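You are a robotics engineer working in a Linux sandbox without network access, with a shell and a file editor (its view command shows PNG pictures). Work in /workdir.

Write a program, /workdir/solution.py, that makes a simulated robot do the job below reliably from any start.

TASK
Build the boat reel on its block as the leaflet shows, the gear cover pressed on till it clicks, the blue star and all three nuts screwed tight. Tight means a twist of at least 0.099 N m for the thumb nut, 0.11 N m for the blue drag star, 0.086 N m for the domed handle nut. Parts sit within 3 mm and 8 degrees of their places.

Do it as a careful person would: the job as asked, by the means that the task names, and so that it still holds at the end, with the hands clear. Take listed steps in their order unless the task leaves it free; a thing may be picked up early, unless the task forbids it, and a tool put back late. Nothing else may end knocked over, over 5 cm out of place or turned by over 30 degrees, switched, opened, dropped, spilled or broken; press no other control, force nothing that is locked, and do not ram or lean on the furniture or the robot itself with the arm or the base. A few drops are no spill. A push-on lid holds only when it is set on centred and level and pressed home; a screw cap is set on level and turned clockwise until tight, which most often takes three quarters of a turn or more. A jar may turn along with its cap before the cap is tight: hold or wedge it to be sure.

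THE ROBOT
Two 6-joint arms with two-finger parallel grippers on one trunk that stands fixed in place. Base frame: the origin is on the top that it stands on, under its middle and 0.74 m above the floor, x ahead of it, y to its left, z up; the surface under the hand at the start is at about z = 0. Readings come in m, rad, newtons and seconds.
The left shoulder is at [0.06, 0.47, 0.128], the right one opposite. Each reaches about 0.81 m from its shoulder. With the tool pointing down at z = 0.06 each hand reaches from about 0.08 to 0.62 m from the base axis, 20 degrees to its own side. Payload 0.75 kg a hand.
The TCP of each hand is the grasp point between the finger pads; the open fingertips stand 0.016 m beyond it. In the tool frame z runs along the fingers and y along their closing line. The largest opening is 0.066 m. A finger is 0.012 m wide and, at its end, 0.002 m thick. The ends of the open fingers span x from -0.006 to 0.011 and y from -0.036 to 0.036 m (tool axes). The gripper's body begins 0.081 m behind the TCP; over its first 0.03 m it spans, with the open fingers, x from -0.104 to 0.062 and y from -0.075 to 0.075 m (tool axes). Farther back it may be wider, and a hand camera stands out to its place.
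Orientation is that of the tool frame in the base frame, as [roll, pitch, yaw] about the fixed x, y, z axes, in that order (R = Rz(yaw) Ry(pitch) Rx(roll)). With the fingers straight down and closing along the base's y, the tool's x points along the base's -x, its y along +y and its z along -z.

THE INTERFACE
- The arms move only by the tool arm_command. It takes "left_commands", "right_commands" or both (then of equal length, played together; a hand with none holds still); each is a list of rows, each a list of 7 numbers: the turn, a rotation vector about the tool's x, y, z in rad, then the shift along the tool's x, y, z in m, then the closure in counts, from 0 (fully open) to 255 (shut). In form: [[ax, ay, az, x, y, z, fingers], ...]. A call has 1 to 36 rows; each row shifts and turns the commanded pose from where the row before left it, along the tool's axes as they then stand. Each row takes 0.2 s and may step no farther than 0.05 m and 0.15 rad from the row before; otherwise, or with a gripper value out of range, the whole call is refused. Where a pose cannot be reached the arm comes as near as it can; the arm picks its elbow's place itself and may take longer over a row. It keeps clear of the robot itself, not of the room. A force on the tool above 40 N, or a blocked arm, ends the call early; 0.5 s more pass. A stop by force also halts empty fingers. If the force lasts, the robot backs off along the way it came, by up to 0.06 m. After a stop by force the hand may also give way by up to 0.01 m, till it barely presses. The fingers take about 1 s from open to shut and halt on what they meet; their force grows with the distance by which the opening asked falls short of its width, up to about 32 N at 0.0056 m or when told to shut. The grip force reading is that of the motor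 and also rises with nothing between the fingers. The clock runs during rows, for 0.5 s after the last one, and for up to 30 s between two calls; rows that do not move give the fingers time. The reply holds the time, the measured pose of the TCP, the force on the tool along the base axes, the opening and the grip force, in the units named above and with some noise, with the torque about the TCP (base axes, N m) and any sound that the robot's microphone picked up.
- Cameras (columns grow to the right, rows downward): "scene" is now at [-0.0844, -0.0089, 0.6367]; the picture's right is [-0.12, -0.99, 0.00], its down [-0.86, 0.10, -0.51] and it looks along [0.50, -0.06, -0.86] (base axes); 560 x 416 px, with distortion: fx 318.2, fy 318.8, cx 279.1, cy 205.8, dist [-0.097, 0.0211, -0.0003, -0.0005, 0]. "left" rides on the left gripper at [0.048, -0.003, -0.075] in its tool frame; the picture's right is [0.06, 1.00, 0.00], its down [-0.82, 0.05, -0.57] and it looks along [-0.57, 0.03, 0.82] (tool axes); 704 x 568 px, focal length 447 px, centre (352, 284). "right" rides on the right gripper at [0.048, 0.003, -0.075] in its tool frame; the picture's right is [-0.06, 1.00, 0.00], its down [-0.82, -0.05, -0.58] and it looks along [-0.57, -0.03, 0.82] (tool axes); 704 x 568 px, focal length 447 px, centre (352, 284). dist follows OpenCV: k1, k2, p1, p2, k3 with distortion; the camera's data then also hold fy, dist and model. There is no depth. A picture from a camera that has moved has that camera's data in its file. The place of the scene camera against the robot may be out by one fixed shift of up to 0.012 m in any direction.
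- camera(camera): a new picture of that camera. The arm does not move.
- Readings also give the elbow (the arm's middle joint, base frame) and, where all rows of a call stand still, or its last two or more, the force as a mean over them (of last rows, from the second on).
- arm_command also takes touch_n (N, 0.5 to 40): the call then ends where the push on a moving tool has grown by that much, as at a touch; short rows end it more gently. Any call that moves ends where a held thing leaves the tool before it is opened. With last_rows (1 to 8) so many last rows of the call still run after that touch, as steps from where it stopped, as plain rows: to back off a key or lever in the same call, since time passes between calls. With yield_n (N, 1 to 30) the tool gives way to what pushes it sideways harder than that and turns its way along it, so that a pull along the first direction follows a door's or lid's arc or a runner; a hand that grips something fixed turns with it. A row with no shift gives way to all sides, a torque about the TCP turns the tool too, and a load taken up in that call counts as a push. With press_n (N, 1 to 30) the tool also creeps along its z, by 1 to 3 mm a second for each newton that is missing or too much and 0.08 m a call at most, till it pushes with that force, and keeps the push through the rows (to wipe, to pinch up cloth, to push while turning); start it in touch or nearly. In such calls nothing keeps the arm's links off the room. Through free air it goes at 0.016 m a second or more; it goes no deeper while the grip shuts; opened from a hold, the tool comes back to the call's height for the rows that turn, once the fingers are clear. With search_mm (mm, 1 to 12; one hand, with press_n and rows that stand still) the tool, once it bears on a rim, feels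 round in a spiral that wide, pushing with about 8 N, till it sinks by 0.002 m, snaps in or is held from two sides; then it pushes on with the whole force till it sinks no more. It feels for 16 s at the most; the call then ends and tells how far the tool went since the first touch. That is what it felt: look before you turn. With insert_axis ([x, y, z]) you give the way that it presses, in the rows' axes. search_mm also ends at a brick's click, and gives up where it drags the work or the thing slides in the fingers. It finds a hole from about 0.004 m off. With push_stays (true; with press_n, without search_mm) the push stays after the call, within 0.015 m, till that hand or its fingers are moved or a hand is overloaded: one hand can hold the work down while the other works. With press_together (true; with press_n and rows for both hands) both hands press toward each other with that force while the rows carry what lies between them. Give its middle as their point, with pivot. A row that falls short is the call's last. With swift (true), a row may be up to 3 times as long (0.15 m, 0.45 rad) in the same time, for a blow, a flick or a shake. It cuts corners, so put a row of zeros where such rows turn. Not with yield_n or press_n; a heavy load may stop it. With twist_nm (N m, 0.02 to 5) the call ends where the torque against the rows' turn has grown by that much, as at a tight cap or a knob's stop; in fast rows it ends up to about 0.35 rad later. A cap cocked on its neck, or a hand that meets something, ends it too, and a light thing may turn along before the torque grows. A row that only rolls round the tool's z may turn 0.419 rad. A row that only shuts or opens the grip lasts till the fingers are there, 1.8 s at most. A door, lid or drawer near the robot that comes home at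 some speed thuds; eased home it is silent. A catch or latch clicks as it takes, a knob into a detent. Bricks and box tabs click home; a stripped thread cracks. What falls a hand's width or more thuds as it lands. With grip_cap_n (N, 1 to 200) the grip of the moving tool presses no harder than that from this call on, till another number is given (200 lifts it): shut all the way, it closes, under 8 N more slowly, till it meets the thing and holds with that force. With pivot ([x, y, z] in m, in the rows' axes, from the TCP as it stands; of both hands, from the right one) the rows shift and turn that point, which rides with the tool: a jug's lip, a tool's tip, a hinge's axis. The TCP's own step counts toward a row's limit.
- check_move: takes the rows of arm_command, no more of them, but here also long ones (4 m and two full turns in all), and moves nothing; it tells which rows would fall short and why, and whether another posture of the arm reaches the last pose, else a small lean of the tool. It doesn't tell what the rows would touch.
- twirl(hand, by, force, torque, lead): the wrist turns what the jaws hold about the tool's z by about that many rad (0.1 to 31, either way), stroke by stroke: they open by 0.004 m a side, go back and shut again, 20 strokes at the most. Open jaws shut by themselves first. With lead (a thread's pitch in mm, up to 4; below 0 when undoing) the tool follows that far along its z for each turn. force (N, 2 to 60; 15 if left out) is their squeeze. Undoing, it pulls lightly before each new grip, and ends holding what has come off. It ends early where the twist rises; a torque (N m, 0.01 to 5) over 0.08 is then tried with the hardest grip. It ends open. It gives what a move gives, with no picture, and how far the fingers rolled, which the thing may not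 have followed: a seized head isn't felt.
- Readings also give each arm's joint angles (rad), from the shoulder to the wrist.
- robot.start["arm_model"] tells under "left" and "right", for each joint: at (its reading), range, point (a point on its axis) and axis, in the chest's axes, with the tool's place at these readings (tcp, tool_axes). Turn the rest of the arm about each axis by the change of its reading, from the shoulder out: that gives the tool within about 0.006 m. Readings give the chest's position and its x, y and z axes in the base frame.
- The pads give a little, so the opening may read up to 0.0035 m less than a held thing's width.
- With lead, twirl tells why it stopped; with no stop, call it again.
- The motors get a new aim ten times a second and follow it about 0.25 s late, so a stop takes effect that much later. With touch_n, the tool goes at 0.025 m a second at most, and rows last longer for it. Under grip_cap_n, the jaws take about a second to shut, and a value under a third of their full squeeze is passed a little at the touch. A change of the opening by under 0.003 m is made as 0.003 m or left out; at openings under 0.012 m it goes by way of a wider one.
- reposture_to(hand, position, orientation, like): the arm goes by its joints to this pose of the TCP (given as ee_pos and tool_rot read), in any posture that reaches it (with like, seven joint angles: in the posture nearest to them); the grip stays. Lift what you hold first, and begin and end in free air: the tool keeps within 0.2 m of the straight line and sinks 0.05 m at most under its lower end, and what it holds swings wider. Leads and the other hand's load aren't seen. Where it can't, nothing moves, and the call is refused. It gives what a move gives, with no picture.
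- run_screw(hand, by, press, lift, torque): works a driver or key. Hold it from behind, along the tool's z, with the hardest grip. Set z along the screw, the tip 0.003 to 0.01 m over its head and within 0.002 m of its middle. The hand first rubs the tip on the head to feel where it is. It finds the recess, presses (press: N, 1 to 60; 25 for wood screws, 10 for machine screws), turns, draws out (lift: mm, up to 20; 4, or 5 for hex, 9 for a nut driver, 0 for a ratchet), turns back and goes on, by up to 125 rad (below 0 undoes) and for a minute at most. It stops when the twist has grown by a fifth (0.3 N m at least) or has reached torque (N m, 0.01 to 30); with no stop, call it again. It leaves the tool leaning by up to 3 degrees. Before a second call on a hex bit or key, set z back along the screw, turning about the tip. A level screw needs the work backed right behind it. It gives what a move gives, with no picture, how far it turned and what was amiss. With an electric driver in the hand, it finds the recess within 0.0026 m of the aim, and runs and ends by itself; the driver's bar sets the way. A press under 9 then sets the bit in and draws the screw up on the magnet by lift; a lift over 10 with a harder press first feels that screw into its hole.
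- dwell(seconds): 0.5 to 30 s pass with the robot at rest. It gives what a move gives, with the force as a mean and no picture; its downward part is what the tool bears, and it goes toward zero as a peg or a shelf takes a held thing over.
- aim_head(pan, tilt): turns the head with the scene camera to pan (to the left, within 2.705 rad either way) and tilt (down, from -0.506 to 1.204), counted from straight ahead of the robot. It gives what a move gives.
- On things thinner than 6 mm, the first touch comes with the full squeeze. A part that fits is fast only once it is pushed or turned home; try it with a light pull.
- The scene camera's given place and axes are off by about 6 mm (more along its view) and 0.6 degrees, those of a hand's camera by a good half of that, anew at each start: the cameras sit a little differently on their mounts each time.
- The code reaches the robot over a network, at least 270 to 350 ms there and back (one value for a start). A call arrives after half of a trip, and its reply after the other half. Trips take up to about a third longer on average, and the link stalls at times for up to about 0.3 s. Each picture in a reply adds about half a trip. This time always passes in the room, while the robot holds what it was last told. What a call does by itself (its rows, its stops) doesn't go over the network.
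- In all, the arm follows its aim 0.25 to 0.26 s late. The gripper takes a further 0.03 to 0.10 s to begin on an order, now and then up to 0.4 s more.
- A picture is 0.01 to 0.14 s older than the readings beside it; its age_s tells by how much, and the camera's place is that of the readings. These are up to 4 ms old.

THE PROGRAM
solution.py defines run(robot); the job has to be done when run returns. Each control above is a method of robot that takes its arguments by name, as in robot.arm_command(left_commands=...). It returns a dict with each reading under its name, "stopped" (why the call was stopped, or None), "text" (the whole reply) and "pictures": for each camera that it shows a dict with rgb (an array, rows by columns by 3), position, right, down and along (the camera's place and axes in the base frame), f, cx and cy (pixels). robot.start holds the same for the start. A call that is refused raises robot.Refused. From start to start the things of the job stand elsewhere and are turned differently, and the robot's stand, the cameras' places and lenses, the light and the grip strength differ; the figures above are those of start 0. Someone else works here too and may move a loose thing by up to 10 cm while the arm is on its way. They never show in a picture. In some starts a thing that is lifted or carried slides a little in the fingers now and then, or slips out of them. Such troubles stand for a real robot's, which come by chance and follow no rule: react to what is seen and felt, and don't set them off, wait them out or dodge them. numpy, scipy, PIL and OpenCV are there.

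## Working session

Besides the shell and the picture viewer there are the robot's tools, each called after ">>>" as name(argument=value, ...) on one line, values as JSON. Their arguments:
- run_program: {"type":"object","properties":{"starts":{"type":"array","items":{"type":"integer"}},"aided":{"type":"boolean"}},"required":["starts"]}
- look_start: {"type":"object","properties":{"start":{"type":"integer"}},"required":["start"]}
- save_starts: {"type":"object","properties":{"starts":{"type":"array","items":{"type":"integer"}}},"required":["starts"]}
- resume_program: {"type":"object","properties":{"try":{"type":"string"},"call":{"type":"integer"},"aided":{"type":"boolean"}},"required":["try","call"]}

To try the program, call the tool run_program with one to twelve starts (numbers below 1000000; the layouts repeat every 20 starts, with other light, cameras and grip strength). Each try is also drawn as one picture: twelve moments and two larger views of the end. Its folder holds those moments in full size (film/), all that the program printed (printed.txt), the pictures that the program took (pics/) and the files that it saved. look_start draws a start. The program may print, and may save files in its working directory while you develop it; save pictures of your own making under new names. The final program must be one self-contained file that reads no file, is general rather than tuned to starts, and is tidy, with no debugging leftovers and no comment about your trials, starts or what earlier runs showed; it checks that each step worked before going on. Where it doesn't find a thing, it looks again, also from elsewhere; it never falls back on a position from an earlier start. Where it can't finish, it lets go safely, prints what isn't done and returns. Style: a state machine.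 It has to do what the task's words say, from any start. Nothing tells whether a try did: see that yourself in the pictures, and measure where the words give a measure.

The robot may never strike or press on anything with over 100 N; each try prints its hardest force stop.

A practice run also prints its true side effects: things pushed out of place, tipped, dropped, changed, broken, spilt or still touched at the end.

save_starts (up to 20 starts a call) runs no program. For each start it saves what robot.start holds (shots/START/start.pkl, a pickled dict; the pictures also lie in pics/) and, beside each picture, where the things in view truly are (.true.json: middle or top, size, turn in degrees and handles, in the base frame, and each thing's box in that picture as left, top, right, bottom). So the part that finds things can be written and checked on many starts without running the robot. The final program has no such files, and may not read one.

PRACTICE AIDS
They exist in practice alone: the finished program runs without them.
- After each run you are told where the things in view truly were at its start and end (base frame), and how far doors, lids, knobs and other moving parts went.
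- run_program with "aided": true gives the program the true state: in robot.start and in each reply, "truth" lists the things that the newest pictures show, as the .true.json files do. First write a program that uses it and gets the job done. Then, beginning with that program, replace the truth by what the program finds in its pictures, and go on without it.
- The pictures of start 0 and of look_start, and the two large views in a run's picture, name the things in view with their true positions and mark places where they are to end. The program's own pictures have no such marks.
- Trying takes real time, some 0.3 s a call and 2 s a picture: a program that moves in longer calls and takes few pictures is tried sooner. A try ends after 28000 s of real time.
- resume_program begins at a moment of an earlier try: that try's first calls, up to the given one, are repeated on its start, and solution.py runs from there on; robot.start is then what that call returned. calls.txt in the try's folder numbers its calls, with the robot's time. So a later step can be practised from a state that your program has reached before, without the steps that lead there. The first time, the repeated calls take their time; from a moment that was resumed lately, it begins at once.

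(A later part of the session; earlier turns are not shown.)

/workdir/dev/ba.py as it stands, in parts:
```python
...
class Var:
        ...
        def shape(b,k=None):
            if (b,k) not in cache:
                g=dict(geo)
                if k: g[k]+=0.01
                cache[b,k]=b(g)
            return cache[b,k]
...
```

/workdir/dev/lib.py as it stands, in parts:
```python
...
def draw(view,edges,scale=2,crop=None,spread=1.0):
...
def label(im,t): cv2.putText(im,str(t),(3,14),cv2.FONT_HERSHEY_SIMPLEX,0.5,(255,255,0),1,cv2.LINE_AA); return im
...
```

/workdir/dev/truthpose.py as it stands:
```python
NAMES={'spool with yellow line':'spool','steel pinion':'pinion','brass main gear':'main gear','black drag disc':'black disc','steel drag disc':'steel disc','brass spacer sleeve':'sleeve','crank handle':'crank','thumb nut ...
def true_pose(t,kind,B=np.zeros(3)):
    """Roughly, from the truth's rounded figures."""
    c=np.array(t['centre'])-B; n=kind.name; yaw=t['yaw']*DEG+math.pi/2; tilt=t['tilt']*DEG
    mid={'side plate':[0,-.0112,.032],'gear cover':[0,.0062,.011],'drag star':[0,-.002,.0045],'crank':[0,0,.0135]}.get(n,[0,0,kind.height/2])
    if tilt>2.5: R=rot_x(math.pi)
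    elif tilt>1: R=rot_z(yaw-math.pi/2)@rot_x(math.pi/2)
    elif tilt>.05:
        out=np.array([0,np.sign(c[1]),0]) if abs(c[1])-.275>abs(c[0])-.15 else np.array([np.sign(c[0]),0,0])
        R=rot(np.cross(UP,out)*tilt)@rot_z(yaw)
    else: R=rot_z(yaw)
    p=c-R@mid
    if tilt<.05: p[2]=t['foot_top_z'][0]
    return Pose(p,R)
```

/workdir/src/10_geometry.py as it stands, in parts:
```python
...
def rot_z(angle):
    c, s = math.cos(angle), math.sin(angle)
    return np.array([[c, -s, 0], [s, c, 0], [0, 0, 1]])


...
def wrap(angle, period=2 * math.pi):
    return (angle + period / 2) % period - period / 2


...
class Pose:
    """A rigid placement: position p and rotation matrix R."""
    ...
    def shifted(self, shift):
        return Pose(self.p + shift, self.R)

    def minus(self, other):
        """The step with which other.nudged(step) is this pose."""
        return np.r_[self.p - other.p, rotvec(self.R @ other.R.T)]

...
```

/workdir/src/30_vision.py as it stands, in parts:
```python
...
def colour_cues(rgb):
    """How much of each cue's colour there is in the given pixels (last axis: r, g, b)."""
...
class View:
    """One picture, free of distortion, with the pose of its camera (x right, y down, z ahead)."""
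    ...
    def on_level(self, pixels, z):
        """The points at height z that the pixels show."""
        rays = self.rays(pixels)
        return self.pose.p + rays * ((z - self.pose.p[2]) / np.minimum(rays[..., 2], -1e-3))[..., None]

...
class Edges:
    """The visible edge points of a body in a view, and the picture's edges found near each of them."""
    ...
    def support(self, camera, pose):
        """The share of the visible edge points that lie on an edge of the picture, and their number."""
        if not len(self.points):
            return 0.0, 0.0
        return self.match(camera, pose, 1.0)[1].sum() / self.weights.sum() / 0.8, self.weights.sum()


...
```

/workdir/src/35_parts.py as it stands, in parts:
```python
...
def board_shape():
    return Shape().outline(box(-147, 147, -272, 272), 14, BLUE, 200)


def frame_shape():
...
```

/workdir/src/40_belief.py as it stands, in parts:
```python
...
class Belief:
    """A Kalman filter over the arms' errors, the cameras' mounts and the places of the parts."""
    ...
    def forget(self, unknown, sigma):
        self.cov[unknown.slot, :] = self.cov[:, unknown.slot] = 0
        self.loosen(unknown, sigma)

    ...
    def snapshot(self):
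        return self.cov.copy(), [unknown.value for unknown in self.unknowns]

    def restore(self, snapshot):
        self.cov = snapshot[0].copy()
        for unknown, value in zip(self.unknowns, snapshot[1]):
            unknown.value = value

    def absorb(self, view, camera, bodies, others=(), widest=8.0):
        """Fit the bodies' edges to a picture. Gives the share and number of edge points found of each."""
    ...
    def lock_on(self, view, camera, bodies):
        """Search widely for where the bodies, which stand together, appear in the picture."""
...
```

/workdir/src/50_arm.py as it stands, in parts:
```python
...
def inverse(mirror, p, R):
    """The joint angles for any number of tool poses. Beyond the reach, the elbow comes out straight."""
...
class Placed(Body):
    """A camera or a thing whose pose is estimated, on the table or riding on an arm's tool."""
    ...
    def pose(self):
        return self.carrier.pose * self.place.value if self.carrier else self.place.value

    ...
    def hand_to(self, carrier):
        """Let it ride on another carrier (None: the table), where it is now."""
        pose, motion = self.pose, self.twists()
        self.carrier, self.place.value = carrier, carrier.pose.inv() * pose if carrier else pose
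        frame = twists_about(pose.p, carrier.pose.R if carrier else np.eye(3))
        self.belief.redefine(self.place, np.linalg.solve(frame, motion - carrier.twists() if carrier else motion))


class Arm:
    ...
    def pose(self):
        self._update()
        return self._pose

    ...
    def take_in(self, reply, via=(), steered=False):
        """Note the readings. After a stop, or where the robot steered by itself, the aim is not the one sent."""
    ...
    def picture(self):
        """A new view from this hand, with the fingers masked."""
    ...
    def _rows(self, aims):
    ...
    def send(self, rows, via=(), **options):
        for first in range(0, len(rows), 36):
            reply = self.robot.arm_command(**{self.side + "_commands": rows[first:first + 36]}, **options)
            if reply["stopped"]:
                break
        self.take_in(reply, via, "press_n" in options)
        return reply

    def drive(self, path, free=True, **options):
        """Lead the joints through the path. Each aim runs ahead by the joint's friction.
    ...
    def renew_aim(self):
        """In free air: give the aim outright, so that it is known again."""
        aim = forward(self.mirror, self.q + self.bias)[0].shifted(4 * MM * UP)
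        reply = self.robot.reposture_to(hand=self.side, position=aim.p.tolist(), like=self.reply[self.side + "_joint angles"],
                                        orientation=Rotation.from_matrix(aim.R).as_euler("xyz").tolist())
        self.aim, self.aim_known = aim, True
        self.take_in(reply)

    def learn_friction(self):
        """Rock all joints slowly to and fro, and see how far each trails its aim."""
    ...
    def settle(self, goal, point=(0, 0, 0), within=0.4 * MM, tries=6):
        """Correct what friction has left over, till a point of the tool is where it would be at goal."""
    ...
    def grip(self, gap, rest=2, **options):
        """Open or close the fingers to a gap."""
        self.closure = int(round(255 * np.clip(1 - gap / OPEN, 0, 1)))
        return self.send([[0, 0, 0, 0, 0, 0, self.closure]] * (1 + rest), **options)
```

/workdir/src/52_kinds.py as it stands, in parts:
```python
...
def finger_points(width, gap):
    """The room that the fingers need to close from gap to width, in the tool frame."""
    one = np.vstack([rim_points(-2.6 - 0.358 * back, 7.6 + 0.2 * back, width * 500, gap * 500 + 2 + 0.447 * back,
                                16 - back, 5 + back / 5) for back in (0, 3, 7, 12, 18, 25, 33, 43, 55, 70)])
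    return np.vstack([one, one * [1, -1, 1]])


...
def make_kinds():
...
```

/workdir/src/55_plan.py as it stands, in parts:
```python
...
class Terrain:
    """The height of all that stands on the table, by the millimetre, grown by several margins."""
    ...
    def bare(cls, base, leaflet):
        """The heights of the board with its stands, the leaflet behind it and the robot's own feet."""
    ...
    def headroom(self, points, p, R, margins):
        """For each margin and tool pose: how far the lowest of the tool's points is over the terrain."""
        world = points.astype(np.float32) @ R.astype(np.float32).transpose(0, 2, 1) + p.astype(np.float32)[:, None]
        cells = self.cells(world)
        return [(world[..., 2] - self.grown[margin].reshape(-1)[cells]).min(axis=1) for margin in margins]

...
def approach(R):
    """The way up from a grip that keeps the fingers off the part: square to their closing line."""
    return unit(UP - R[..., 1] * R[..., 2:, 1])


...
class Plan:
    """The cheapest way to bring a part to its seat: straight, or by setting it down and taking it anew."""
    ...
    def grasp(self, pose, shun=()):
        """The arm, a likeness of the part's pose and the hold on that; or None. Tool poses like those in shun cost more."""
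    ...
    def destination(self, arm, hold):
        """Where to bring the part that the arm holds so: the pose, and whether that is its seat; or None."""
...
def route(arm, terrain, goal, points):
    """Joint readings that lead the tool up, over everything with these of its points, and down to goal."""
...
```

```bash
cd /workdir; cat > src/60_cell.py <<'E'
# ---------------------------------------------------------------- the work place

class Trouble(Exception):
    """A step did not work."""


def level(yaw):
    """The tool pointing down, turned about the vertical."""
    return rot_z(yaw) @ DOWN


def spread(shift, turn, height=None, spin=None):
    """The six sigmas of a pose, from mm and degrees."""
    return np.array([shift * MM, shift * MM, (shift if height is None else height) * MM,
                     turn * DEG, turn * DEG, (turn if spin is None else spin) * DEG])


def board_in(view):
    """The pose of the board in a view from the head, or None."""
    cues = colour_cues(cv2.blur(view.rgb, (3, 3)))
    pixels = np.stack(np.meshgrid(np.arange(view.width), np.arange(view.height)), -1)
    places = view.on_level(pixels, BOARD_TOP)
    near = (places[..., 0] > 0.02) & (places[..., 0] < 0.6) & (np.abs(places[..., 1]) < 0.45)
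    if near.sum() < 1000:
        return None
    low, high = np.percentile(cues[near, BLUE], [30, 90])
    blue = cv2.morphologyEx((near & (cues[..., BLUE] > (low + high) / 2)).astype(np.uint8), cv2.MORPH_OPEN, np.ones((5, 5)))
    count, labels, stats, _ = cv2.connectedComponentsWithStats(blue)
    if count < 2:
        return None
    flat = places[labels == 1 + np.argmax(stats[1:, cv2.CC_STAT_AREA])][:, :2]
    centre, size, angle = cv2.minAreaRect(flat.astype(np.float32))
    if abs(max(size) - 0.545) > 0.04 or abs(min(size) - 0.295) > 0.04:
        return None
    return Pose([*centre, 0], rot_z(wrap(angle * DEG + (size[0] > size[1]) * math.pi / 2, math.pi)))


class Part(Placed):
    """One of the reel's parts."""

    def __init__(self, belief, kind, pose, sigma):
        super().__init__(belief, kind.shape, pose, sigma)
        self.kind, self.seat = kind, None

    def loosen(self, *sigmas, **more):
        self.belief.loosen(self.place, spread(*sigmas, **more))


class Cell:
    """The robot and what it knows of its surroundings, in the board's axes."""

    def __init__(self, robot):
        self.robot, self.belief, self.kinds = robot, Belief(), make_kinds()
        self.arms, self.parts, self.working = [], [], None

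    def find_board(self):
        """Spread the arms, look down with the head and set up the board's axes."""
        self.arms = [Arm(self.robot, side, self.belief, Pose()) for side in ("left", "right")]
        for arm in self.arms:
            arm.go(self.parking(arm), pace=0.04)
        for pan, tilt in ((0, 1.1), (0.15, 1.0), (-0.15, 1.2)):
            self.robot.aim_head(pan=pan, tilt=tilt)
            view = View(self.robot.camera(camera="scene")["pictures"]["scene"])
            board = board_in(view)
            if board:
                break
        else:
            raise Trouble("the board is not to be seen")
        self.base = board.inv()
        for arm in self.arms:
            arm.base.value = self.base
        self.board = Placed(self.belief, board_shape(), Pose(), np.zeros(6))
        self.frame = Placed(self.belief, frame_shape(), Pose(SPINDLE), spread(0.2, 0, 0, 0.1))
        self.head = Placed(self.belief, None, self.base * view.pose, spread(10, 1))
        self.ground = Terrain.bare(self.base, Pose([0.168, 0, 0]))
        return view

    @staticmethod
    def parking(arm):
        return arm.base.value * Pose([0.32, -0.47 * arm.mirror, 0.24], DOWN)

    def bodies(self):
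        return [self.board, self.frame, *self.parts]

    def terrain(self, without=None):
        return Terrain(self.ground, [self.frame] + [part for part in self.parts if part is not without and not part.carrier])

    def place_of(self, seat):
        """The pose of a part that sits on this seat."""
        host = self.frame if seat.host == "frame" else next(part for part in self.parts if part.kind.name == seat.host)
        return host.pose * Pose(seat.point)

    def look(self, arm):
        """Take a picture with the hand's camera and fit what is known to it. Parts that are not there are left out."""
        view, bodies, before = arm.picture(), self.bodies(), self.belief.snapshot()
        view.support = dict(zip(bodies, self.belief.absorb(view, arm.camera, bodies)))
        view.absent = [part for part in self.parts if view.support[part][1] > 10 and view.support[part][0] < 0.4]
        if view.absent:
            self.belief.restore(before)
            self.belief.absorb(view, arm.camera, [body for body in bodies if body not in view.absent], view.absent)
        return view

    def travel(self, arm, goal):
        """Bring the tool to goal over all that stands in the way, with the other arm parked."""
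        if self.working not in (arm, None):
            self.travel(self.working, self.parking(self.working))
        self.working = arm
        if not arm.aim_known:
            arm.renew_aim()
        loads = [part.place.value(part.shape.skin[::23]) for part in self.parts if part.carrier is arm]
        arm.drive(route(arm, self.terrain(), goal, np.vstack([HAND_POINTS, finger_points(arm.gap, arm.gap), *loads])))
        if arm.diverted:
            raise Trouble("the arm was stopped on its way")

    def calibrate(self, arm):
        """Learn where the camera sits on the hand and what the joints' readings are off by."""
        out = -arm.mirror
        self.travel(arm, Pose([0.0, out * 0.12, 0.24], level(arm.mirror * 1.2)))
        view = arm.picture()
        view.free[:] = True
        self.belief.absorb(view, arm.camera, [arm.fingers], widest=18)
        view = arm.picture()
        self.belief.lock_on(view, arm.camera, self.bodies())
        self.belief.absorb(view, arm.camera, self.bodies())
        for x, y, z, yaw in ((-0.03, 0.07, 0.19, 1.2), (-0.04, 0.04, 0.17, 2.4), (-0.04, 0.03, 0.16, 0.0),
                             (0.04, 0.12, 0.12, 2.0), (-0.05, 0.15, 0.1, 1.4)):
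            arm.go(Pose([x, out * y, z], level(arm.mirror * yaw)))
            self.look(arm)
            if z == 0.19:
                arm.learn_friction()
E
cat > src/70_hand.py <<'E'
# ---------------------------------------------------------------- handling one part

class Handling:
    """What one arm does with one part."""

    def __init__(self, cell, arm, part):
        self.cell, self.arm, self.part, self.kind = cell, arm, part, part.kind

    def look(self):
        view = self.cell.look(self.arm)
        if self.part in view.absent:
            raise Trouble(f"the {self.kind.name} is not where it was")
        return view

    def check(self):
        if self.arm.diverted:
            raise Trouble(f"the arm was stopped with the {self.kind.name}")

    def opening(self, terrain, tool, width):
        """The widest handy gap for which the fingers have room at this tool pose."""
        for spare in (14, 11, 8, 6):
            gap = min(width + spare * MM, OPEN)
            if terrain.headroom(finger_points(width, gap), tool.p[None], tool.R[None], (3,))[0][0] > 0.9 * MM:
                break
        return gap

    def pick(self, likeness, hold, terrain):
        arm, part = self.arm, self.part
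        part.place.value = likeness

        def goal(up):
            tool = part.pose * hold
            return tool.shifted(up * approach(tool.R))

        self.cell.travel(arm, goal(HOVER))
        arm.grip(self.opening(terrain, goal(0), hold.width), 0)
        self.look()
        arm.go(goal(0.4 * HOVER), pace=0.01)
        self.look()
        arm.go(goal(0), pace=0.005)
        self.check()
        self.look()
        arm.settle(goal(0), TIP * UP, 0.6 * MM, 3)
        arm.grip(0)
        if not -4.5 * MM < arm.gap - hold.width < 2 * MM:
            raise Trouble(f"the fingers did not close on the {self.kind.name}")
        part.hand_to(arm)
        part.loosen(0.7, 1.5)
        self.look()
        arm.go(arm.pose.shifted(0.025 * approach(arm.pose.R)), pace=0.008)
        self.check()
        part.loosen(0.4, 1)
        self.look()

    def holding(self, pose, up=0.0):
        """The tool pose at which the part is that far over pose, along that pose's z."""
        return pose.shifted(up * pose.R[:, 2]) * self.part.place.value.inv()

    def hover(self, place, up):
        """Hold the part exactly over a place, which is given as a function."""
        arm, part = self.arm, self.part
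        for _ in range(4):
            arm.settle(self.holding(place(), up), part.place.value.p, 0.3 * MM, 4)
            self.check()
            self.look()
            if np.linalg.norm((place().inv() * part.pose).p[:2]) < 0.4 * MM:
                break

    def height(self, place):
        return (place().inv() * self.part.pose).p[2]

    def feel(self, place, force=6, reach=2):
        """Feel round for the pin with the part's hole."""
        axis = self.arm.pose.R.T @ -place().R[:, 2]
        self.arm.send([[0] * 6 + [self.arm.closure]] * 2, press_n=force, search_mm=reach, insert_axis=axis.tolist())

    def let_go(self, gap, rise):
        arm, part = self.arm, self.part
        arm.grip(gap, 1)
        part.hand_to(None)
        arm.go(arm.pose.shifted(rise * approach(arm.pose.R)), pace=0.01)
E
cat > dev/x2.py <<'E'
exec(open('/workdir/dev/truthpose.py').read())
import time
def true_things(cell):
    T=cell.robot.camera(camera='scene')['truth']
    T=T['things'] if isinstance(T,dict) else T
    if not hasattr(cell,'B'): cell.B=np.array([t for t in T if t['name']=='steel drag disc'][0]['centre'])*[1,1,0]-[.085,0,0]
    return [dict(t,centre=np.array(t['centre'])-cell.B) for t in T]
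def seed(cell,T):
    for t in T:
        if t['name'] not in NAMES: continue
        k=cell.kinds[NAMES[t['name']]]; pose=true_pose(t,k); flat=t['tilt']<.05
        cell.parts.append(Part(cell.belief,k,pose,spread(1.2,.2 if flat else 3,.3 if flat else 1,2)))
def save(cell,name):
    n=cell.robot.n+getattr(cell,'n0',0); cell.saved_n=n
    pickle.dump(cell,open(f'{name}.pkl','wb')); print('== checkpoint',name,'call',n,os.getcwd())
def load(robot,path):
    cell=pickle.load(open(glob.glob('/workdir/runs/'+path+'.pkl')[0],'rb')); cell.robot=robot; cell.n0=cell.saved_n
    for a in cell.arms: a.robot=robot
    return cell
NSHOT=[0]; FOCUS=[None]; VERBOSE=[1]
_look=Cell.look
def look(cell,arm):
    focus=FOCUS[0]; before=arm.pose; pb=focus.place.value if focus else None
    v=_look(cell,arm); bs=cell.bodies(); NSHOT[0]+=1; tag=sys._getframe(2 if sys._getframe(1).f_code.co_name=='look' else 1).f_code.co_name
    im=draw(v,[Edges(v,b,bs,3) for b in bs],scale=1); label(im,f'{NSHOT[0]} {tag}'); Image.fromarray(im).save(f'L{NSHOT[0]:03d}.jpg',quality=90)
    if VERBOSE[0]: print(f'  look {NSHOT[0]} {tag}: arm',(arm.pose.minus(before)[:3]*1e3),('part %s sup %.2f/%d'%(focus.place.value.minus(pb)*([1e3]*3+[1/DEG]*3),*v.support[focus]) if focus in v.support else ''),'ABSENT '+str([p.kind.name for p in v.absent]) if v.absent else '')
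    return v
Cell.look=look
def st(arm,tag,part=None,place=None):
    r=arm.reply; s=arm.side; rel=(place().inv()*part.pose if place else part.pose) if part else None
    print(f'  {tag}: t={r["t"]:.0f} gap %.1f f %.1f'%(arm.gap*1e3,r[s+'_finger_force']),'F',np.array(r[s+'_ft_force']),(r['stopped'] or '')[:60],('part %s tilt %.1f yaw %.1f'%(rel.p*1e3,rel.tilt/DEG,rel.yaw/DEG) if part else ''),*[l for l in r['text'].split('\n') if 'sound' in l or 'hear' in l or 'click' in l])
def extra(arm): print('    |'+'\n    |'.join(l for l in arm.reply['text'].split('\n') if not l.startswith(('left_','right_','t:','chest','head')) and 'joints allow' not in l))
def truth_of(cell,name):
    for t in true_things(cell):
        if NAMES.get(t['name'])==name: print('  TRUE',name,np.round((t['centre']-SPINDLE)*1e3,1),t['foot_top_z'],'yaw',t['yaw'],'tilt',t['tilt'],{k:v for k,v in t.items() if k not in('name','centre','size','yaw','tilt','foot_top_z','box')} or '')
def setup(robot):
    cell=Cell(robot); cell.scene=cell.find_board(); seed(cell,true_things(cell)); VERBOSE[0]=0
    for arm in cell.arms: cell.calibrate(arm)
    VERBOSE[0]=1; return cell
def fetch(cell,seat):
    """Picks the part for this seat and holds it over the pin."""
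    part=next(p for p in cell.parts if p.kind.name==seat.kind and not p.seat); FOCUS[0]=part; print('#',seat.kind)
    ter=cell.terrain(part); plan=Plan(cell.arms,ter,part.kind,seat,cell.place_of(seat)); arm,like,hold=plan.grasp(part.pose)
    h=Handling(cell,arm,part); h.pick(like,hold,ter); st(arm,'picked '+arm.side,part)
    dest,final=plan.destination(arm,part.place.value.inv()); assert final
    spin=cell.place_of(seat).inv()*dest; place=lambda: cell.place_of(seat)*spin
    cell.travel(arm,h.holding(place(),seat.top+.012)); part.loosen(.4,1); h.look()
    arm.go(h.holding(place(),seat.top+.003),pace=.005); h.look(); h.hover(place,seat.top+.002); st(arm,'over',part,place); print('  q',arm.q,'lean %.1f'%(math.acos(-arm.pose.R[2,2])/DEG))
    h.spin,h.seat=spin,seat
    return h,place
def down(h,place,z,pace=.002):
    h.arm.go(h.holding(place(),z),pace=pace,free=False); st(h.arm,'down to %.1f'%(z*1e3),h.part,place); return h.height(place)-z
def finish(h,place,seat):
    cell,arm,part=h.cell,h.arm,h.part
    h.let_go(h.opening(cell.terrain(part),arm.pose,h.kind.width),.03); part.place.value=place(); cell.belief.forget(part.place,spread(.5,1,1,2)); part.seat=seat
    cell.look(arm); st(arm,'left',part,place); truth_of(cell,seat.kind)
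E
cat > dev/job.py <<'E'
def job(robot):
    cell=setup(robot); save(cell,'cal')
    for seat in SEATS[:2]:
        h,place=fetch(cell,seat)
        for z in (seat.top-.004,)+((.014,) if seat.kind=='side plate' else ())+(seat.leave,):
            if down(h,place,z,.002 if h.height(place)-z<.012 else .004)>.002:
                h.look(); h.feel(place); st(h.arm,'felt',h.part,place); extra(h.arm)
        h.look(); finish(h,place,seat); save(cell,seat.kind.split()[-1])
    h,place=fetch(cell,SEATS[2]); cell.h=h; save(cell,'nut')
E
sed -i 's/^    sys.stdout=open.*/    sys.stdout=sys.stderr=open("log.txt","w",buffering=1)/' solution.py; cat solution.py
```

```text
import sys; sys.path.insert(0,'/workdir/dev')
import lib, harness
exec(open('/workdir/dev/x2.py').read(),lib.__dict__)
exec(open('/workdir/dev/job.py').read(),lib.__dict__)
def run(robot):
    sys.stdout=sys.stderr=open("log.txt","w",buffering=1)
    lib.job(harness.Recorder(robot))
```

>>> run_program(starts=[5,11], aided=true)

```text
start 5: the program ran to its end; ended at 322 s after 143 calls; force stops 0; side effects: boat nut0 is still touched; picture: runs/019_start5/film.png
truly, at the start (base frame, m): spool with yellow line middle [0.234, 0.262, 0.02], turned 136.0 degrees; side plate middle [0.29, 0.128, 0.053], turned -90.0 degrees; steel pinion middle [0.412, -0.086, 0.021], turned -72.0 degrees; brass main gear middle [0.38, 0.12, 0.019], turned -90.0 degrees; black drag disc middle [0.375, 0.035, 0.023], turned -90.0 degrees; steel drag disc middle [0.375, -0.05, 0.023], turned -90.0 degrees; brass spacer sleeve middle [0.272, -0.231, 0.022], turned -118.0 degrees; crank handle middle [0.37, -0.2, 0.034], turned -90.0 degrees; thumb nut middle [0.3, 0.215, 0.022], turned 178.0 degrees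; thumb nut middle [0.426, 0.076, 0.022], turned -134.0 degrees; black gear cover middle [0.096, -0.22, 0.011], turned -29.0 degrees; blue drag star middle [0.19, -0.246, 0.026], turned -90.0 degrees; domed handle nut middle [0.428, -0.219, 0.021], turned 153.0 degrees; boat reel frame middle [0.23, -0.058, 0.061], turned -90.0 degrees; boat reel board middle [0.29, -0.05, 0.013], turned -90.0 degrees; boat reel leaflet middle [0.561, -0.103, 0.133], turned -91.0 degrees
truly, at the end (base frame, m): spool with yellow line middle [0.23, -0.05, 0.063], turned 105.0 degrees; side plate middle [0.231, -0.061, 0.117], turned -89.0 degrees; brass main gear middle [0.38, 0.12, 0.019], turned -90.0 degrees; black drag disc middle [0.375, 0.035, 0.023], turned -90.0 degrees; steel drag disc middle [0.375, -0.05, 0.023], turned -90.0 degrees; brass spacer sleeve middle [0.272, -0.231, 0.022], turned -118.0 degrees; crank handle middle [0.37, -0.2, 0.034], turned -90.0 degrees; thumb nut middle [0.252, -0.026, 0.111], turned 90.0 degrees; black gear cover middle [0.096, -0.22, 0.011], turned -29.0 degrees; blue drag star middle [0.19, -0.246, 0.026], turned -90.0 degrees; domed handle nut middle [0.428, -0.219, 0.021], turned 153.0 degrees; boat reel frame middle [0.23, -0.058, 0.061], turned -90.0 degrees; boat reel board middle [0.29, -0.05, 0.013], turned -90.0 degrees; boat reel leaflet middle [0.561, -0.103, 0.133], turned -91.0 degrees

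start 11: the program ran to its end; ended at 307 s after 143 calls; force stops 0; side effects: boat nut0 is still touched; picture: runs/019_start11/film.png
truly, at the start (base frame, m): spool with yellow line middle [0.133, 0.336, 0.02], turned 53.0 degrees; side plate middle [0.24, 0.178, 0.053], turned -90.0 degrees; steel pinion middle [0.271, -0.048, 0.021], turned -103.0 degrees; brass main gear middle [0.33, 0.17, 0.019], turned -90.0 degrees; black drag disc middle [0.325, 0.085, 0.023], turned -90.0 degrees; steel drag disc middle [0.325, 0.0, 0.023], turned -90.0 degrees; brass spacer sleeve middle [0.053, -0.142, 0.008], turned -76.0 degrees; crank handle middle [0.32, -0.15, 0.034], turned -90.0 degrees; thumb nut middle [0.171, 0.264, 0.022], turned -13.0 degrees; thumb nut middle [0.236, 0.264, 0.022], turned 97.0 degrees; black gear cover middle [0.166, -0.342, 0.011], turned 174.0 degrees; blue drag star middle [0.14, -0.196, 0.026], turned -90.0 degrees; domed handle nut middle [0.193, -0.111, 0.021], turned -99.0 degrees; boat reel frame middle [0.18, -0.008, 0.061], turned -90.0 degrees; boat reel board middle [0.24, 0.0, 0.013], turned -90.0 degrees; boat reel leaflet middle [0.527, 0.044, 0.133], turned -89.0 degrees
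truly, at the end (base frame, m): spool with yellow line middle [0.18, 0.0, 0.063], turned -150.0 degrees; side plate middle [0.181, -0.013, 0.117], turned -90.0 degrees; steel pinion middle [0.271, -0.048, 0.021], turned -102.0 degrees; brass main gear middle [0.33, 0.17, 0.019], turned -90.0 degrees; steel drag disc middle [0.325, 0.0, 0.023], turned -90.0 degrees; brass spacer sleeve middle [0.053, -0.142, 0.008], turned -76.0 degrees; crank handle middle [0.32, -0.15, 0.034], turned -90.0 degrees; thumb nut middle [0.203, 0.023, 0.111], turned 44.0 degrees; thumb nut middle [0.236, 0.264, 0.022], turned 97.0 degrees; black gear cover middle [0.166, -0.342, 0.011], turned 174.0 degrees; blue drag star middle [0.14, -0.197, 0.026], turned -90.0 degrees; domed handle nut middle [0.193, -0.111, 0.021], turned -99.0 degrees; boat reel frame middle [0.18, -0.008, 0.061], turned -90.0 degrees; boat reel board middle [0.24, 0.0, 0.013], turned -90.0 degrees; boat reel leaflet middle [0.527, 0.044, 0.133], turned -89.0 degrees
```

```bash
cd /workdir; cat runs/019_start5/log.txt; cat runs/019_start11/log.txt | grep -v "look"
```

```text
== checkpoint cal call 40 /workdir/runs/019_start5
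# spool
  look 11 pick: arm [-1.58 -0.93 -1.19] part [ 0.16 -1.07  0.43 -0.2  -0.15 -0.11] sup 0.93/101 
  look 12 pick: arm [-0.03 -0.34 -0.1 ] part [ 0.03 -0.15  0.03 -0.08 -0.06 -0.04] sup 0.90/108 
  look 13 pick: arm [-0.04  0.04 -0.  ] part [ 0.04 -0.1   0.05 -0.03 -0.02 -0.01] sup 0.89/106 
  look 14 pick: arm [ 0.13 -0.03  0.14] part [-0.24  0.11 -0.31  0.03 -1.    0.02] sup 0.93/91 
  look 15 pick: arm [-0.16 -0.34  0.02] part [0.05 0.   0.19 0.09 0.94 0.03] sup 0.86/92 
  picked left: t=133 gap 47.0 f 32.9 F [ 1.6 -0.7 -8.7]  part [-57.85 313.72  22.67] tilt 0.1 yaw -59.1
  look 16 fetch: arm [0.47 0.58 0.69] part [-0.01  0.03 -0.23 -0.12 -0.95  0.01] sup 0.92/92 
  look 17 fetch: arm [ 0.08  0.31 -0.08] part [ 0.   -0.01 -0.03  0.   -0.01 -0.01] sup 0.94/91 
  look 18 hover: arm [-0.15 -0.02  0.07] part [ 0.04 -0.01 -0.02  0.01  0.02  0.01] sup 0.94/91 
  look 19 hover: arm [-0.01  0.07  0.14] part [ 0.   -0.   -0.01  0.    0.    0.01] sup 0.94/91 
  over: t=156 gap 47.0 f 33.0 F [ 0.4  1.6 -3.3]  part [-0.24 -0.22 64.97] tilt 0.4 yaw 0.0
  q [ 1.25  0.6   0.95  0.04  1.42 -0.37] lean 8.9
  down to 58.8: t=160 gap 47.0 f 33.1 F [  5.6 -16.8   6.5]  part [ 0.72  0.3  62.24] tilt 0.2 yaw 0.1
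  look 20 job: arm [-0.05  0.14 -0.17] part [ 0.01 -0.   -0.01  0.    0.    0.02] sup 0.93/91 
  felt: t=169 gap 47.0 f 32.8 F [-1.7  4.7 11. ]  part [ 0.26 -0.03 -0.08] tilt 0.5 yaw 0.3
    |the left tool went since the first touch: [0.0, 0.0006, -0.0619]
  down to 2.0: t=171 gap 47.0 f 32.9 F [-1.2  5.5 10.7]  part [ 0.5  -0.08 -0.01] tilt 0.6 yaw 0.3
  look 21 job: arm [ 0.18  0.77 -0.05] part [ 0.01  0.   -0.04 -0.03 -0.   -0.13] sup 0.94/69 
  look 22 finish: arm [-0.11  0.14  0.37] part [ 0.07  0.45 -0.11 -0.18 -0.14 -0.  ] sup 0.93/87 
  left: t=176 gap 62.9 f 0.0 F [ 1.4 -4.2 -5.9]  part [-0.51  0.07 -0.11] tilt 0.2 yaw -0.0
  TRUE spool [ 0.  0. 63.] [0.043, 0.083] yaw 105.0 tilt 0 
== checkpoint spool call 74 /workdir/runs/019_start5
# side plate
  look 23 pick: arm [-0.07 -0.99  0.49] part [-0.01  0.1   0.04  0.02 -0.01  0.01] sup 0.93/146 
  look 24 pick: arm [-0.13 -0.12  0.08] part [-0.01  0.09  0.05  0.03  0.01  0.01] sup 0.89/134 
  look 25 pick: arm [ 0.07 -0.11  0.  ] part [-0.02  0.08  0.04  0.04  0.    0.02] sup 0.80/127 
  look 26 pick: arm [-0.01  0.09  0.04] part [-0.04  0.09 -0.35 -0.02  0.14  0.  ] sup 0.91/117 
  look 27 pick: arm [-0.25 -0.14 -0.2 ] part [ 0.02  0.02 -0.02 -0.02  0.02 -0.  ] sup 0.91/117 
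  picked left: t=205 gap 56.3 f 32.1 F [ 2.3 -1.9 -9.1]  part [ -1.86 192.39  40.63] tilt 1.2 yaw 0.3
  look 28 fetch: arm [0.14 0.01 0.4 ] part [ 0.   -0.   -0.05 -0.03  0.01 -0.01] sup 0.89/117 
  look 29 fetch: arm [0.27 0.06 0.09] part [-0.   -0.02 -0.   -0.    0.01 -0.  ] sup 0.89/117 
  look 30 hover: arm [-0.08 -0.07  0.12] part [ 0.    0.01  0.01 -0.    0.   -0.01] sup 0.91/117 
  look 31 hover: arm [0.1  0.05 0.07] part [-0.01 -0.    0.01 -0.   -0.01 -0.  ] sup 0.89/117 
  look 32 hover: arm [-0.09 -0.04  0.06] part [ 0.    0.    0.01 -0.   -0.   -0.  ] sup 0.90/117 
  look 33 hover: arm [ 0.17 -0.02  0.15] part [ 0.   -0.01 -0.01  0.    0.   -0.  ] sup 0.90/117 
  over: t=243 gap 56.3 f 32.9 F [  4.5 -12.8  -3.8]  part [ 0.54  0.05 22.27] tilt 0.9 yaw -0.3
  q [1.23 0.49 1.26 0.12 1.06 2.71] lean 18.7
  down to 18.1: t=246 gap 56.3 f 33.2 F [ 3.  -8.8 -3.9]  part [ 0.58  0.21 15.97] tilt 0.3 yaw 0.4
  down to 14.0: t=249 gap 56.3 f 33.0 F [  6.  -16.6  -1.9]  part [-0.31 -0.23 13.25] tilt 0.1 yaw -0.1
  down to 1.0: t=251 gap 56.3 f 32.8 F [-0.9 -0.8  2.8]  part [ 0.19 -0.72  3.97] tilt 0.6 yaw 0.2
  look 34 job: arm [-0.24  0.29  0.02] part [-0.01  0.01 -0.    0.01  0.   -0.01] sup 0.91/104 
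  felt: t=270 gap 56.3 f 32.8 F [-6.9 12.8  8.9]  part [ 0.87  0.5  -0.91] tilt 2.3 yaw 1.6
    |the left tool went since the first touch: [0.0012, 0.0011, -0.0012]
  look 35 job: arm [ 0.02 -0.17  0.18] part [ 0.01 -0.    0.01  0.02  0.    0.  ] sup 0.53/100 
  look 36 finish: arm [-0.28 -0.06  0.08] part [ 0.7   0.68  0.21  1.02 -0.99  0.25] sup 0.83/131 
  left: t=275 gap 66.1 f 0.0 F [ 0.9 -2.3 -7.2]  part [0.72 0.71 0.21] tilt 1.4 yaw 0.3
  TRUE side plate [  1. -11. 117.] [0.085, 0.149] yaw -89.0 tilt 0 
== checkpoint plate call 122 /workdir/runs/019_start5
# thumb nut
  look 37 pick: arm [ 0.23 -0.37 -0.29] part [ 0.03  0.05 -0.01 -0.03 -0.02  0.02] sup 0.86/74 
  look 38 pick: arm [ 0.02  0.17 -0.18] part [ 0.    0.03 -0.    0.    0.   -0.  ] sup 0.85/74 
  look 39 pick: arm [ 0.08 -0.11 -0.01] part [-0.    0.04 -0.    0.    0.01 -0.  ] sup 0.81/74 
  look 40 pick: arm [-0.01  0.07 -0.01] part [ 0.14  0.44 -0.24 -1.13 -0.28 -0.07] sup 0.86/47 
  look 41 pick: arm [-0.06  0.23  0.09] part [ 0.08  0.04 -0.01 -0.26  0.22  0.01] sup 0.89/47 
  picked left: t=303 gap 14.8 f 33.5 F [ 2.9 -1.2 -7. ]  part [  8.19 267.07  38.89] tilt 1.3 yaw 178.2
  look 42 fetch: arm [-0.27 -0.06 -0.39] part [ 0.23 -0.04 -0.28  0.32  0.22 -0.03] sup 0.89/46 
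  look 43 fetch: arm [0.05 0.07 0.25] part [-0.    0.04 -0.08 -0.13 -0.23 -0.04] sup 0.91/46 
  look 44 hover: arm [0.06 0.04 0.  ] part [ 0.01 -0.01 -0.02  0.07 -0.05  0.  ] sup 0.88/46 
  over: t=322 gap 14.8 f 33.4 F [-1.7  4.7 -1.2]  part [-0.19 -0.25 11.99] tilt 0.8 yaw 0.0
  q [ 1.22  0.61  1.01 -0.02  1.45  2.76] lean 2.8
== checkpoint nut call 143 /workdir/runs/019_start5
== checkpoint cal call 40 /workdir/runs/019_start11
# spool
  picked left: t=133 gap 48.4 f 33.2 F [-0.8 -1.2 -8.8]  part [-107.55  336.07   24.68] tilt 0.4 yaw -66.8
  over: t=166 gap 48.4 f 32.6 F [-1.3  2.7  0.2]  part [-0.13 -0.14 64.92] tilt 0.7 yaw -0.4
  q [1.3  0.33 1.41 0.03 1.25 2.9 ] lean 9.7
  down to 58.8: t=169 gap 48.4 f 32.3 F [  3.2 -11.3   7.7]  part [-0.54 -0.59 62.53] tilt 0.5 yaw -0.1
  felt: t=193 gap 48.4 f 32.7 F [-2.5 11.5 12.4]  part [-0.55 -0.43 -0.63] tilt 1.7 yaw -0.2
    |the left tool went since the first touch: [0.0001, -0.0001, -0.0002]
  down to 2.0: t=196 gap 48.4 f 33.0 F [-5.5 18.3  0.6]  part [ 0.25  0.11 -0.66] tilt 0.6 yaw 0.2
  left: t=201 gap 55.4 f 0.0 F [-0.1 -1.3 -8.5]  part [0.46 0.06 0.01] tilt 0.2 yaw -0.0
  TRUE spool [ 0.  0. 63.] [0.043, 0.083] yaw -150.0 tilt 0 
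== checkpoint spool call 81 /workdir/runs/019_start11
# side plate
  picked left: t=223 gap 56.2 f 32.4 F [ 1.2 -0.6 -8.9]  part [ -0.22 189.24  45.09] tilt 0.3 yaw -0.3
  over: t=252 gap 56.2 f 32.9 F [-1.5  7.6 -0.9]  part [-0.21 -0.26 24.51] tilt 0.5 yaw 0.0
  q [1.3  0.38 1.41 0.04 1.2  2.91] lean 9.8
  down to 18.1: t=256 gap 56.2 f 32.7 F [  3.  -12.4   0.9]  part [ 0.23 -0.07 17.58] tilt 0.1 yaw 0.1
  down to 14.0: t=258 gap 56.2 f 33.1 F [ 0.2 -2.2  3.5]  part [ 0.01  0.11 13.98] tilt 0.1 yaw 0.1
  down to 1.0: t=261 gap 56.2 f 33.5 F [ 0.3 -1.8  4.4]  part [ 0.12 -0.51  1.32] tilt 0.1 yaw 0.0
  left: t=266 gap 66.0 f 0.0 F [ 2.4 -4.9 -4.9]  part [ 0.61 -0.22  0.08] tilt 0.0 yaw 0.0
  TRUE side plate [  1. -13. 117.] [0.085, 0.149] yaw -90.0 tilt 0 
== checkpoint plate call 121 /workdir/runs/019_start11
# thumb nut
  picked left: t=290 gap 14.8 f 32.7 F [ 0.9 -0.6 -7.7]  part [-69.05 262.91  40.84] tilt 0.2 yaw -57.9
  over: t=306 gap 14.8 f 33.1 F [-1.   4.6 -4.3]  part [ 0.3   0.2  11.74] tilt 0.5 yaw -0.4
  q [ 1.26  0.43  1.32 -0.01  1.43  1.3 ] lean 1.1
== checkpoint nut call 143 /workdir/runs/019_start11
```

```bash
cd /workdir; cat > dev/job.py <<'E'
def job(robot):
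    s=os.getcwd().split('start')[-1]
    cell=load(robot,f'019_start{s}/nut'); h=cell.h; arm,part,seat=h.arm,h.part,h.seat; FOCUS[0]=part
    place=lambda: cell.place_of(seat)*h.spin
    down(h,place,.008); down(h,place,.005); h.look(); truth_of(cell,'thumb nut')
    for k in range(8):
        if part.carrier: part.hand_to(None)
        r=robot.twirl(hand=arm.side,by=6.28,force=15,torque=0.14,lead=1.0); arm.take_in(r,steered=True); extra(arm)
        part.loosen(.3,1,1,0); cell.look(arm); st(arm,'twirled',part,place); print('  tcp',(place().inv()*arm.pose).p*1e3,'q',arm.q); truth_of(cell,'thumb nut')
        if r['stopped']: break
E
```

```text
(no output)
```

>>> resume_program(try="019_start11", call=143, aided=true)

```text
start 11: the program ran to its end; ended at 350 s after 7 calls; force stops 0; side effects: boat nut0 is still touched; picture: runs/020_start11/film.png
truly, at the start (base frame, m): spool with yellow line middle [0.133, 0.336, 0.02], turned 53.0 degrees; side plate middle [0.24, 0.178, 0.053], turned -90.0 degrees; steel pinion middle [0.271, -0.048, 0.021], turned -103.0 degrees; brass main gear middle [0.33, 0.17, 0.019], turned -90.0 degrees; black drag disc middle [0.325, 0.085, 0.023], turned -90.0 degrees; steel drag disc middle [0.325, 0.0, 0.023], turned -90.0 degrees; brass spacer sleeve middle [0.053, -0.142, 0.008], turned -76.0 degrees; crank handle middle [0.32, -0.15, 0.034], turned -90.0 degrees; thumb nut middle [0.171, 0.264, 0.022], turned -13.0 degrees; thumb nut middle [0.236, 0.264, 0.022], turned 97.0 degrees; black gear cover middle [0.166, -0.342, 0.011], turned 174.0 degrees; blue drag star middle [0.14, -0.196, 0.026], turned -90.0 degrees; domed handle nut middle [0.193, -0.111, 0.021], turned -99.0 degrees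; boat reel frame middle [0.18, -0.008, 0.061], turned -90.0 degrees; boat reel board middle [0.24, 0.0, 0.013], turned -90.0 degrees; boat reel leaflet middle [0.527, 0.044, 0.133], turned -89.0 degrees
truly, at the end (base frame, m): spool with yellow line middle [0.18, 0.0, 0.063], turned -150.0 degrees; side plate middle [0.181, -0.013, 0.117], turned -90.0 degrees; brass main gear middle [0.33, 0.17, 0.019], turned -90.0 degrees; brass spacer sleeve middle [0.053, -0.142, 0.008], turned -76.0 degrees; crank handle middle [0.32, -0.15, 0.034], turned -90.0 degrees; thumb nut middle [0.202, 0.023, 0.105], turned 167.0 degrees; thumb nut middle [0.236, 0.264, 0.022], turned 97.0 degrees; black gear cover middle [0.166, -0.342, 0.011], turned 174.0 degrees; blue drag star middle [0.14, -0.197, 0.026], turned -90.0 degrees; domed handle nut middle [0.193, -0.111, 0.021], turned -99.0 degrees; boat reel frame middle [0.18, -0.008, 0.061], turned -90.0 degrees; boat reel board middle [0.24, 0.0, 0.013], turned -90.0 degrees; boat reel leaflet middle [0.527, 0.044, 0.133], turned -89.0 degrees
```

```bash
cd /workdir; cat $(ls -d runs/* | tail -1)/log.txt
```

```text
  down to 8.0: t=309 gap 14.8 f 33.6 F [  5.5 -14.1   3.7]  part [ 0.45 -0.95  9.34] tilt 0.2 yaw 0.1
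  down to 5.0: t=311 gap 14.9 f 33.0 F [ 2.5 -8.1  3.4]  part [0.16 0.13 6.87] tilt 0.2 yaw 0.1
  look 1 job: arm [-0.15 -0.14 -0.02] part [ 0.05 -0.01  0.01  0.04  0.13  0.15] sup 0.89/46 
  TRUE thumb nut [ 22.  23. 106.] [0.098, 0.113] yaw 45.0 tilt 0 
  TRUE thumb nut [ 56. 264.  22.] [0.014, 0.029] yaw 97.0 tilt 0 
    |fingers rolled: 4.102
    |strokes: 5
    |stopped: the arm has no room for the strokes
  look 2 job: arm [ 0.09  0.14 -0.24] part [ 0.22 -0.3  -0.68 -0.37 -0.74 -0.01] sup 0.87/45 
  twirled: t=348 gap 14.4 f 12.6 F [0.4 0.1 0.1] the arm has no room for the strokes part [ 0.16 -0.32  6.16] tilt 0.5 yaw -0.0
  tcp [-1.36  0.41 28.5 ] q [ 1.27  0.42  1.34 -0.03  1.4  -2.45]
  TRUE thumb nut [ 22.  23. 105.] [0.098, 0.113] yaw 167.0 tilt 0 
  TRUE thumb nut [ 56. 264.  22.] [0.014, 0.029] yaw 97.0 tilt 0 
```

```bash
cd /workdir; cat >> dev/x2.py <<'E'
def roll(arm,by,sink=0.0,step=.14,rest=2,**o):
    n=math.ceil(abs(by)/step); aims=[arm.aim*Pose([0,0,sink*(k+1)/n],rot_z(by*(k+1)/n)) for k in range(n)]
    q0=arm.q[5]; want=inverse(arm.mirror,aims[-1].p,aims[-1].R)[5]
    r=arm.send(arm._rows(aims+aims[-1:]*rest),**o)
    print('  roll %.2f: went %.3f lag %.3f M'%(by,(arm.q[5]-q0)*arm.mirror,(want-arm.q[5])*arm.mirror),np.array(r[arm.side+'_moment']),'F',np.array(r[arm.side+'_ft_force']),'t %.0f'%r['t'],(r['stopped'] or '')[:70],*[l for l in r['text'].split('\n') if 'sound' in l])
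E
cat > dev/job.py <<'E'
def job(robot):
    s=os.getcwd().split('start')[-1]
    cell=load(robot,f'019_start{s}/nut'); h=cell.h; arm,part,seat=h.arm,h.part,h.seat; FOCUS[0]=part
    place=lambda: cell.place_of(seat)*h.spin
    down(h,place,.008); down(h,place,.005); h.look(); part.hand_to(None)
    for k in range(10):
        by=2.5-arm.q[5]*arm.mirror; by=min(by,4.7)
        roll(arm,by,by/6.28*.001,twist_nm=0.14); stopped=arm.reply['stopped']
        if stopped: extra(arm)
        part.loosen(.3,1,1,0); cell.look(arm); st(arm,'turned',part,place); print('  tcp',(place().inv()*arm.pose).p*1e3,'q',arm.q); truth_of(cell,'thumb nut')
        if stopped: break
        arm.grip(.024,0); roll(arm,-4.7,step=.4,rest=0); arm.grip(0,0)
    save(cell,'tight')
E
sed -i 's/aims+aims\[-1:\]\*rest),\*\*o)/aims+aims[-1:]*rest),**o)/' dev/x2.py
sed -i "s/if NAMES.get(t\['name'\])==name: print/if NAMES.get(t['name'])==name and np.linalg.norm((t['centre']-SPINDLE)[:2])<.06: print/" dev/x2.py
```

```text
(no output)
```

>>> resume_program(try="019_start11", call=143, aided=true)

```text
start 11: the program ran to its end; ended at 480 s after 54 calls; force stops 0; side effects: boat nut0 is still touched; picture: runs/021_start11/film.png
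truly, at the start (base frame, m): spool with yellow line middle [0.133, 0.336, 0.02], turned 53.0 degrees; side plate middle [0.24, 0.178, 0.053], turned -90.0 degrees; steel pinion middle [0.271, -0.048, 0.021], turned -103.0 degrees; brass main gear middle [0.33, 0.17, 0.019], turned -90.0 degrees; black drag disc middle [0.325, 0.085, 0.023], turned -90.0 degrees; steel drag disc middle [0.325, 0.0, 0.023], turned -90.0 degrees; brass spacer sleeve middle [0.053, -0.142, 0.008], turned -76.0 degrees; crank handle middle [0.32, -0.15, 0.034], turned -90.0 degrees; thumb nut middle [0.171, 0.264, 0.022], turned -13.0 degrees; thumb nut middle [0.236, 0.264, 0.022], turned 97.0 degrees; black gear cover middle [0.166, -0.342, 0.011], turned 174.0 degrees; blue drag star middle [0.14, -0.196, 0.026], turned -90.0 degrees; domed handle nut middle [0.193, -0.111, 0.021], turned -99.0 degrees; boat reel frame middle [0.18, -0.008, 0.061], turned -90.0 degrees; boat reel board middle [0.24, 0.0, 0.013], turned -90.0 degrees; boat reel leaflet middle [0.527, 0.044, 0.133], turned -89.0 degrees
truly, at the end (base frame, m): spool with yellow line middle [0.18, 0.0, 0.063], turned -150.0 degrees; side plate middle [0.181, -0.013, 0.117], turned -90.0 degrees; steel pinion middle [0.271, -0.048, 0.021], turned -102.0 degrees; brass main gear middle [0.33, 0.17, 0.019], turned -90.0 degrees; black drag disc middle [0.325, 0.085, 0.023], turned -90.0 degrees; brass spacer sleeve middle [0.053, -0.142, 0.008], turned -76.0 degrees; crank handle middle [0.32, -0.15, 0.034], turned -90.0 degrees; thumb nut middle [0.202, 0.023, 0.1], turned 24.0 degrees; thumb nut middle [0.236, 0.264, 0.022], turned 97.0 degrees; black gear cover middle [0.166, -0.342, 0.011], turned 174.0 degrees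; blue drag star middle [0.14, -0.197, 0.026], turned -90.0 degrees; domed handle nut middle [0.193, -0.111, 0.021], turned -99.0 degrees; boat reel frame middle [0.18, -0.008, 0.061], turned -90.0 degrees; boat reel board middle [0.24, 0.0, 0.013], turned -90.0 degrees; boat reel leaflet middle [0.527, 0.044, 0.133], turned -89.0 degrees
```

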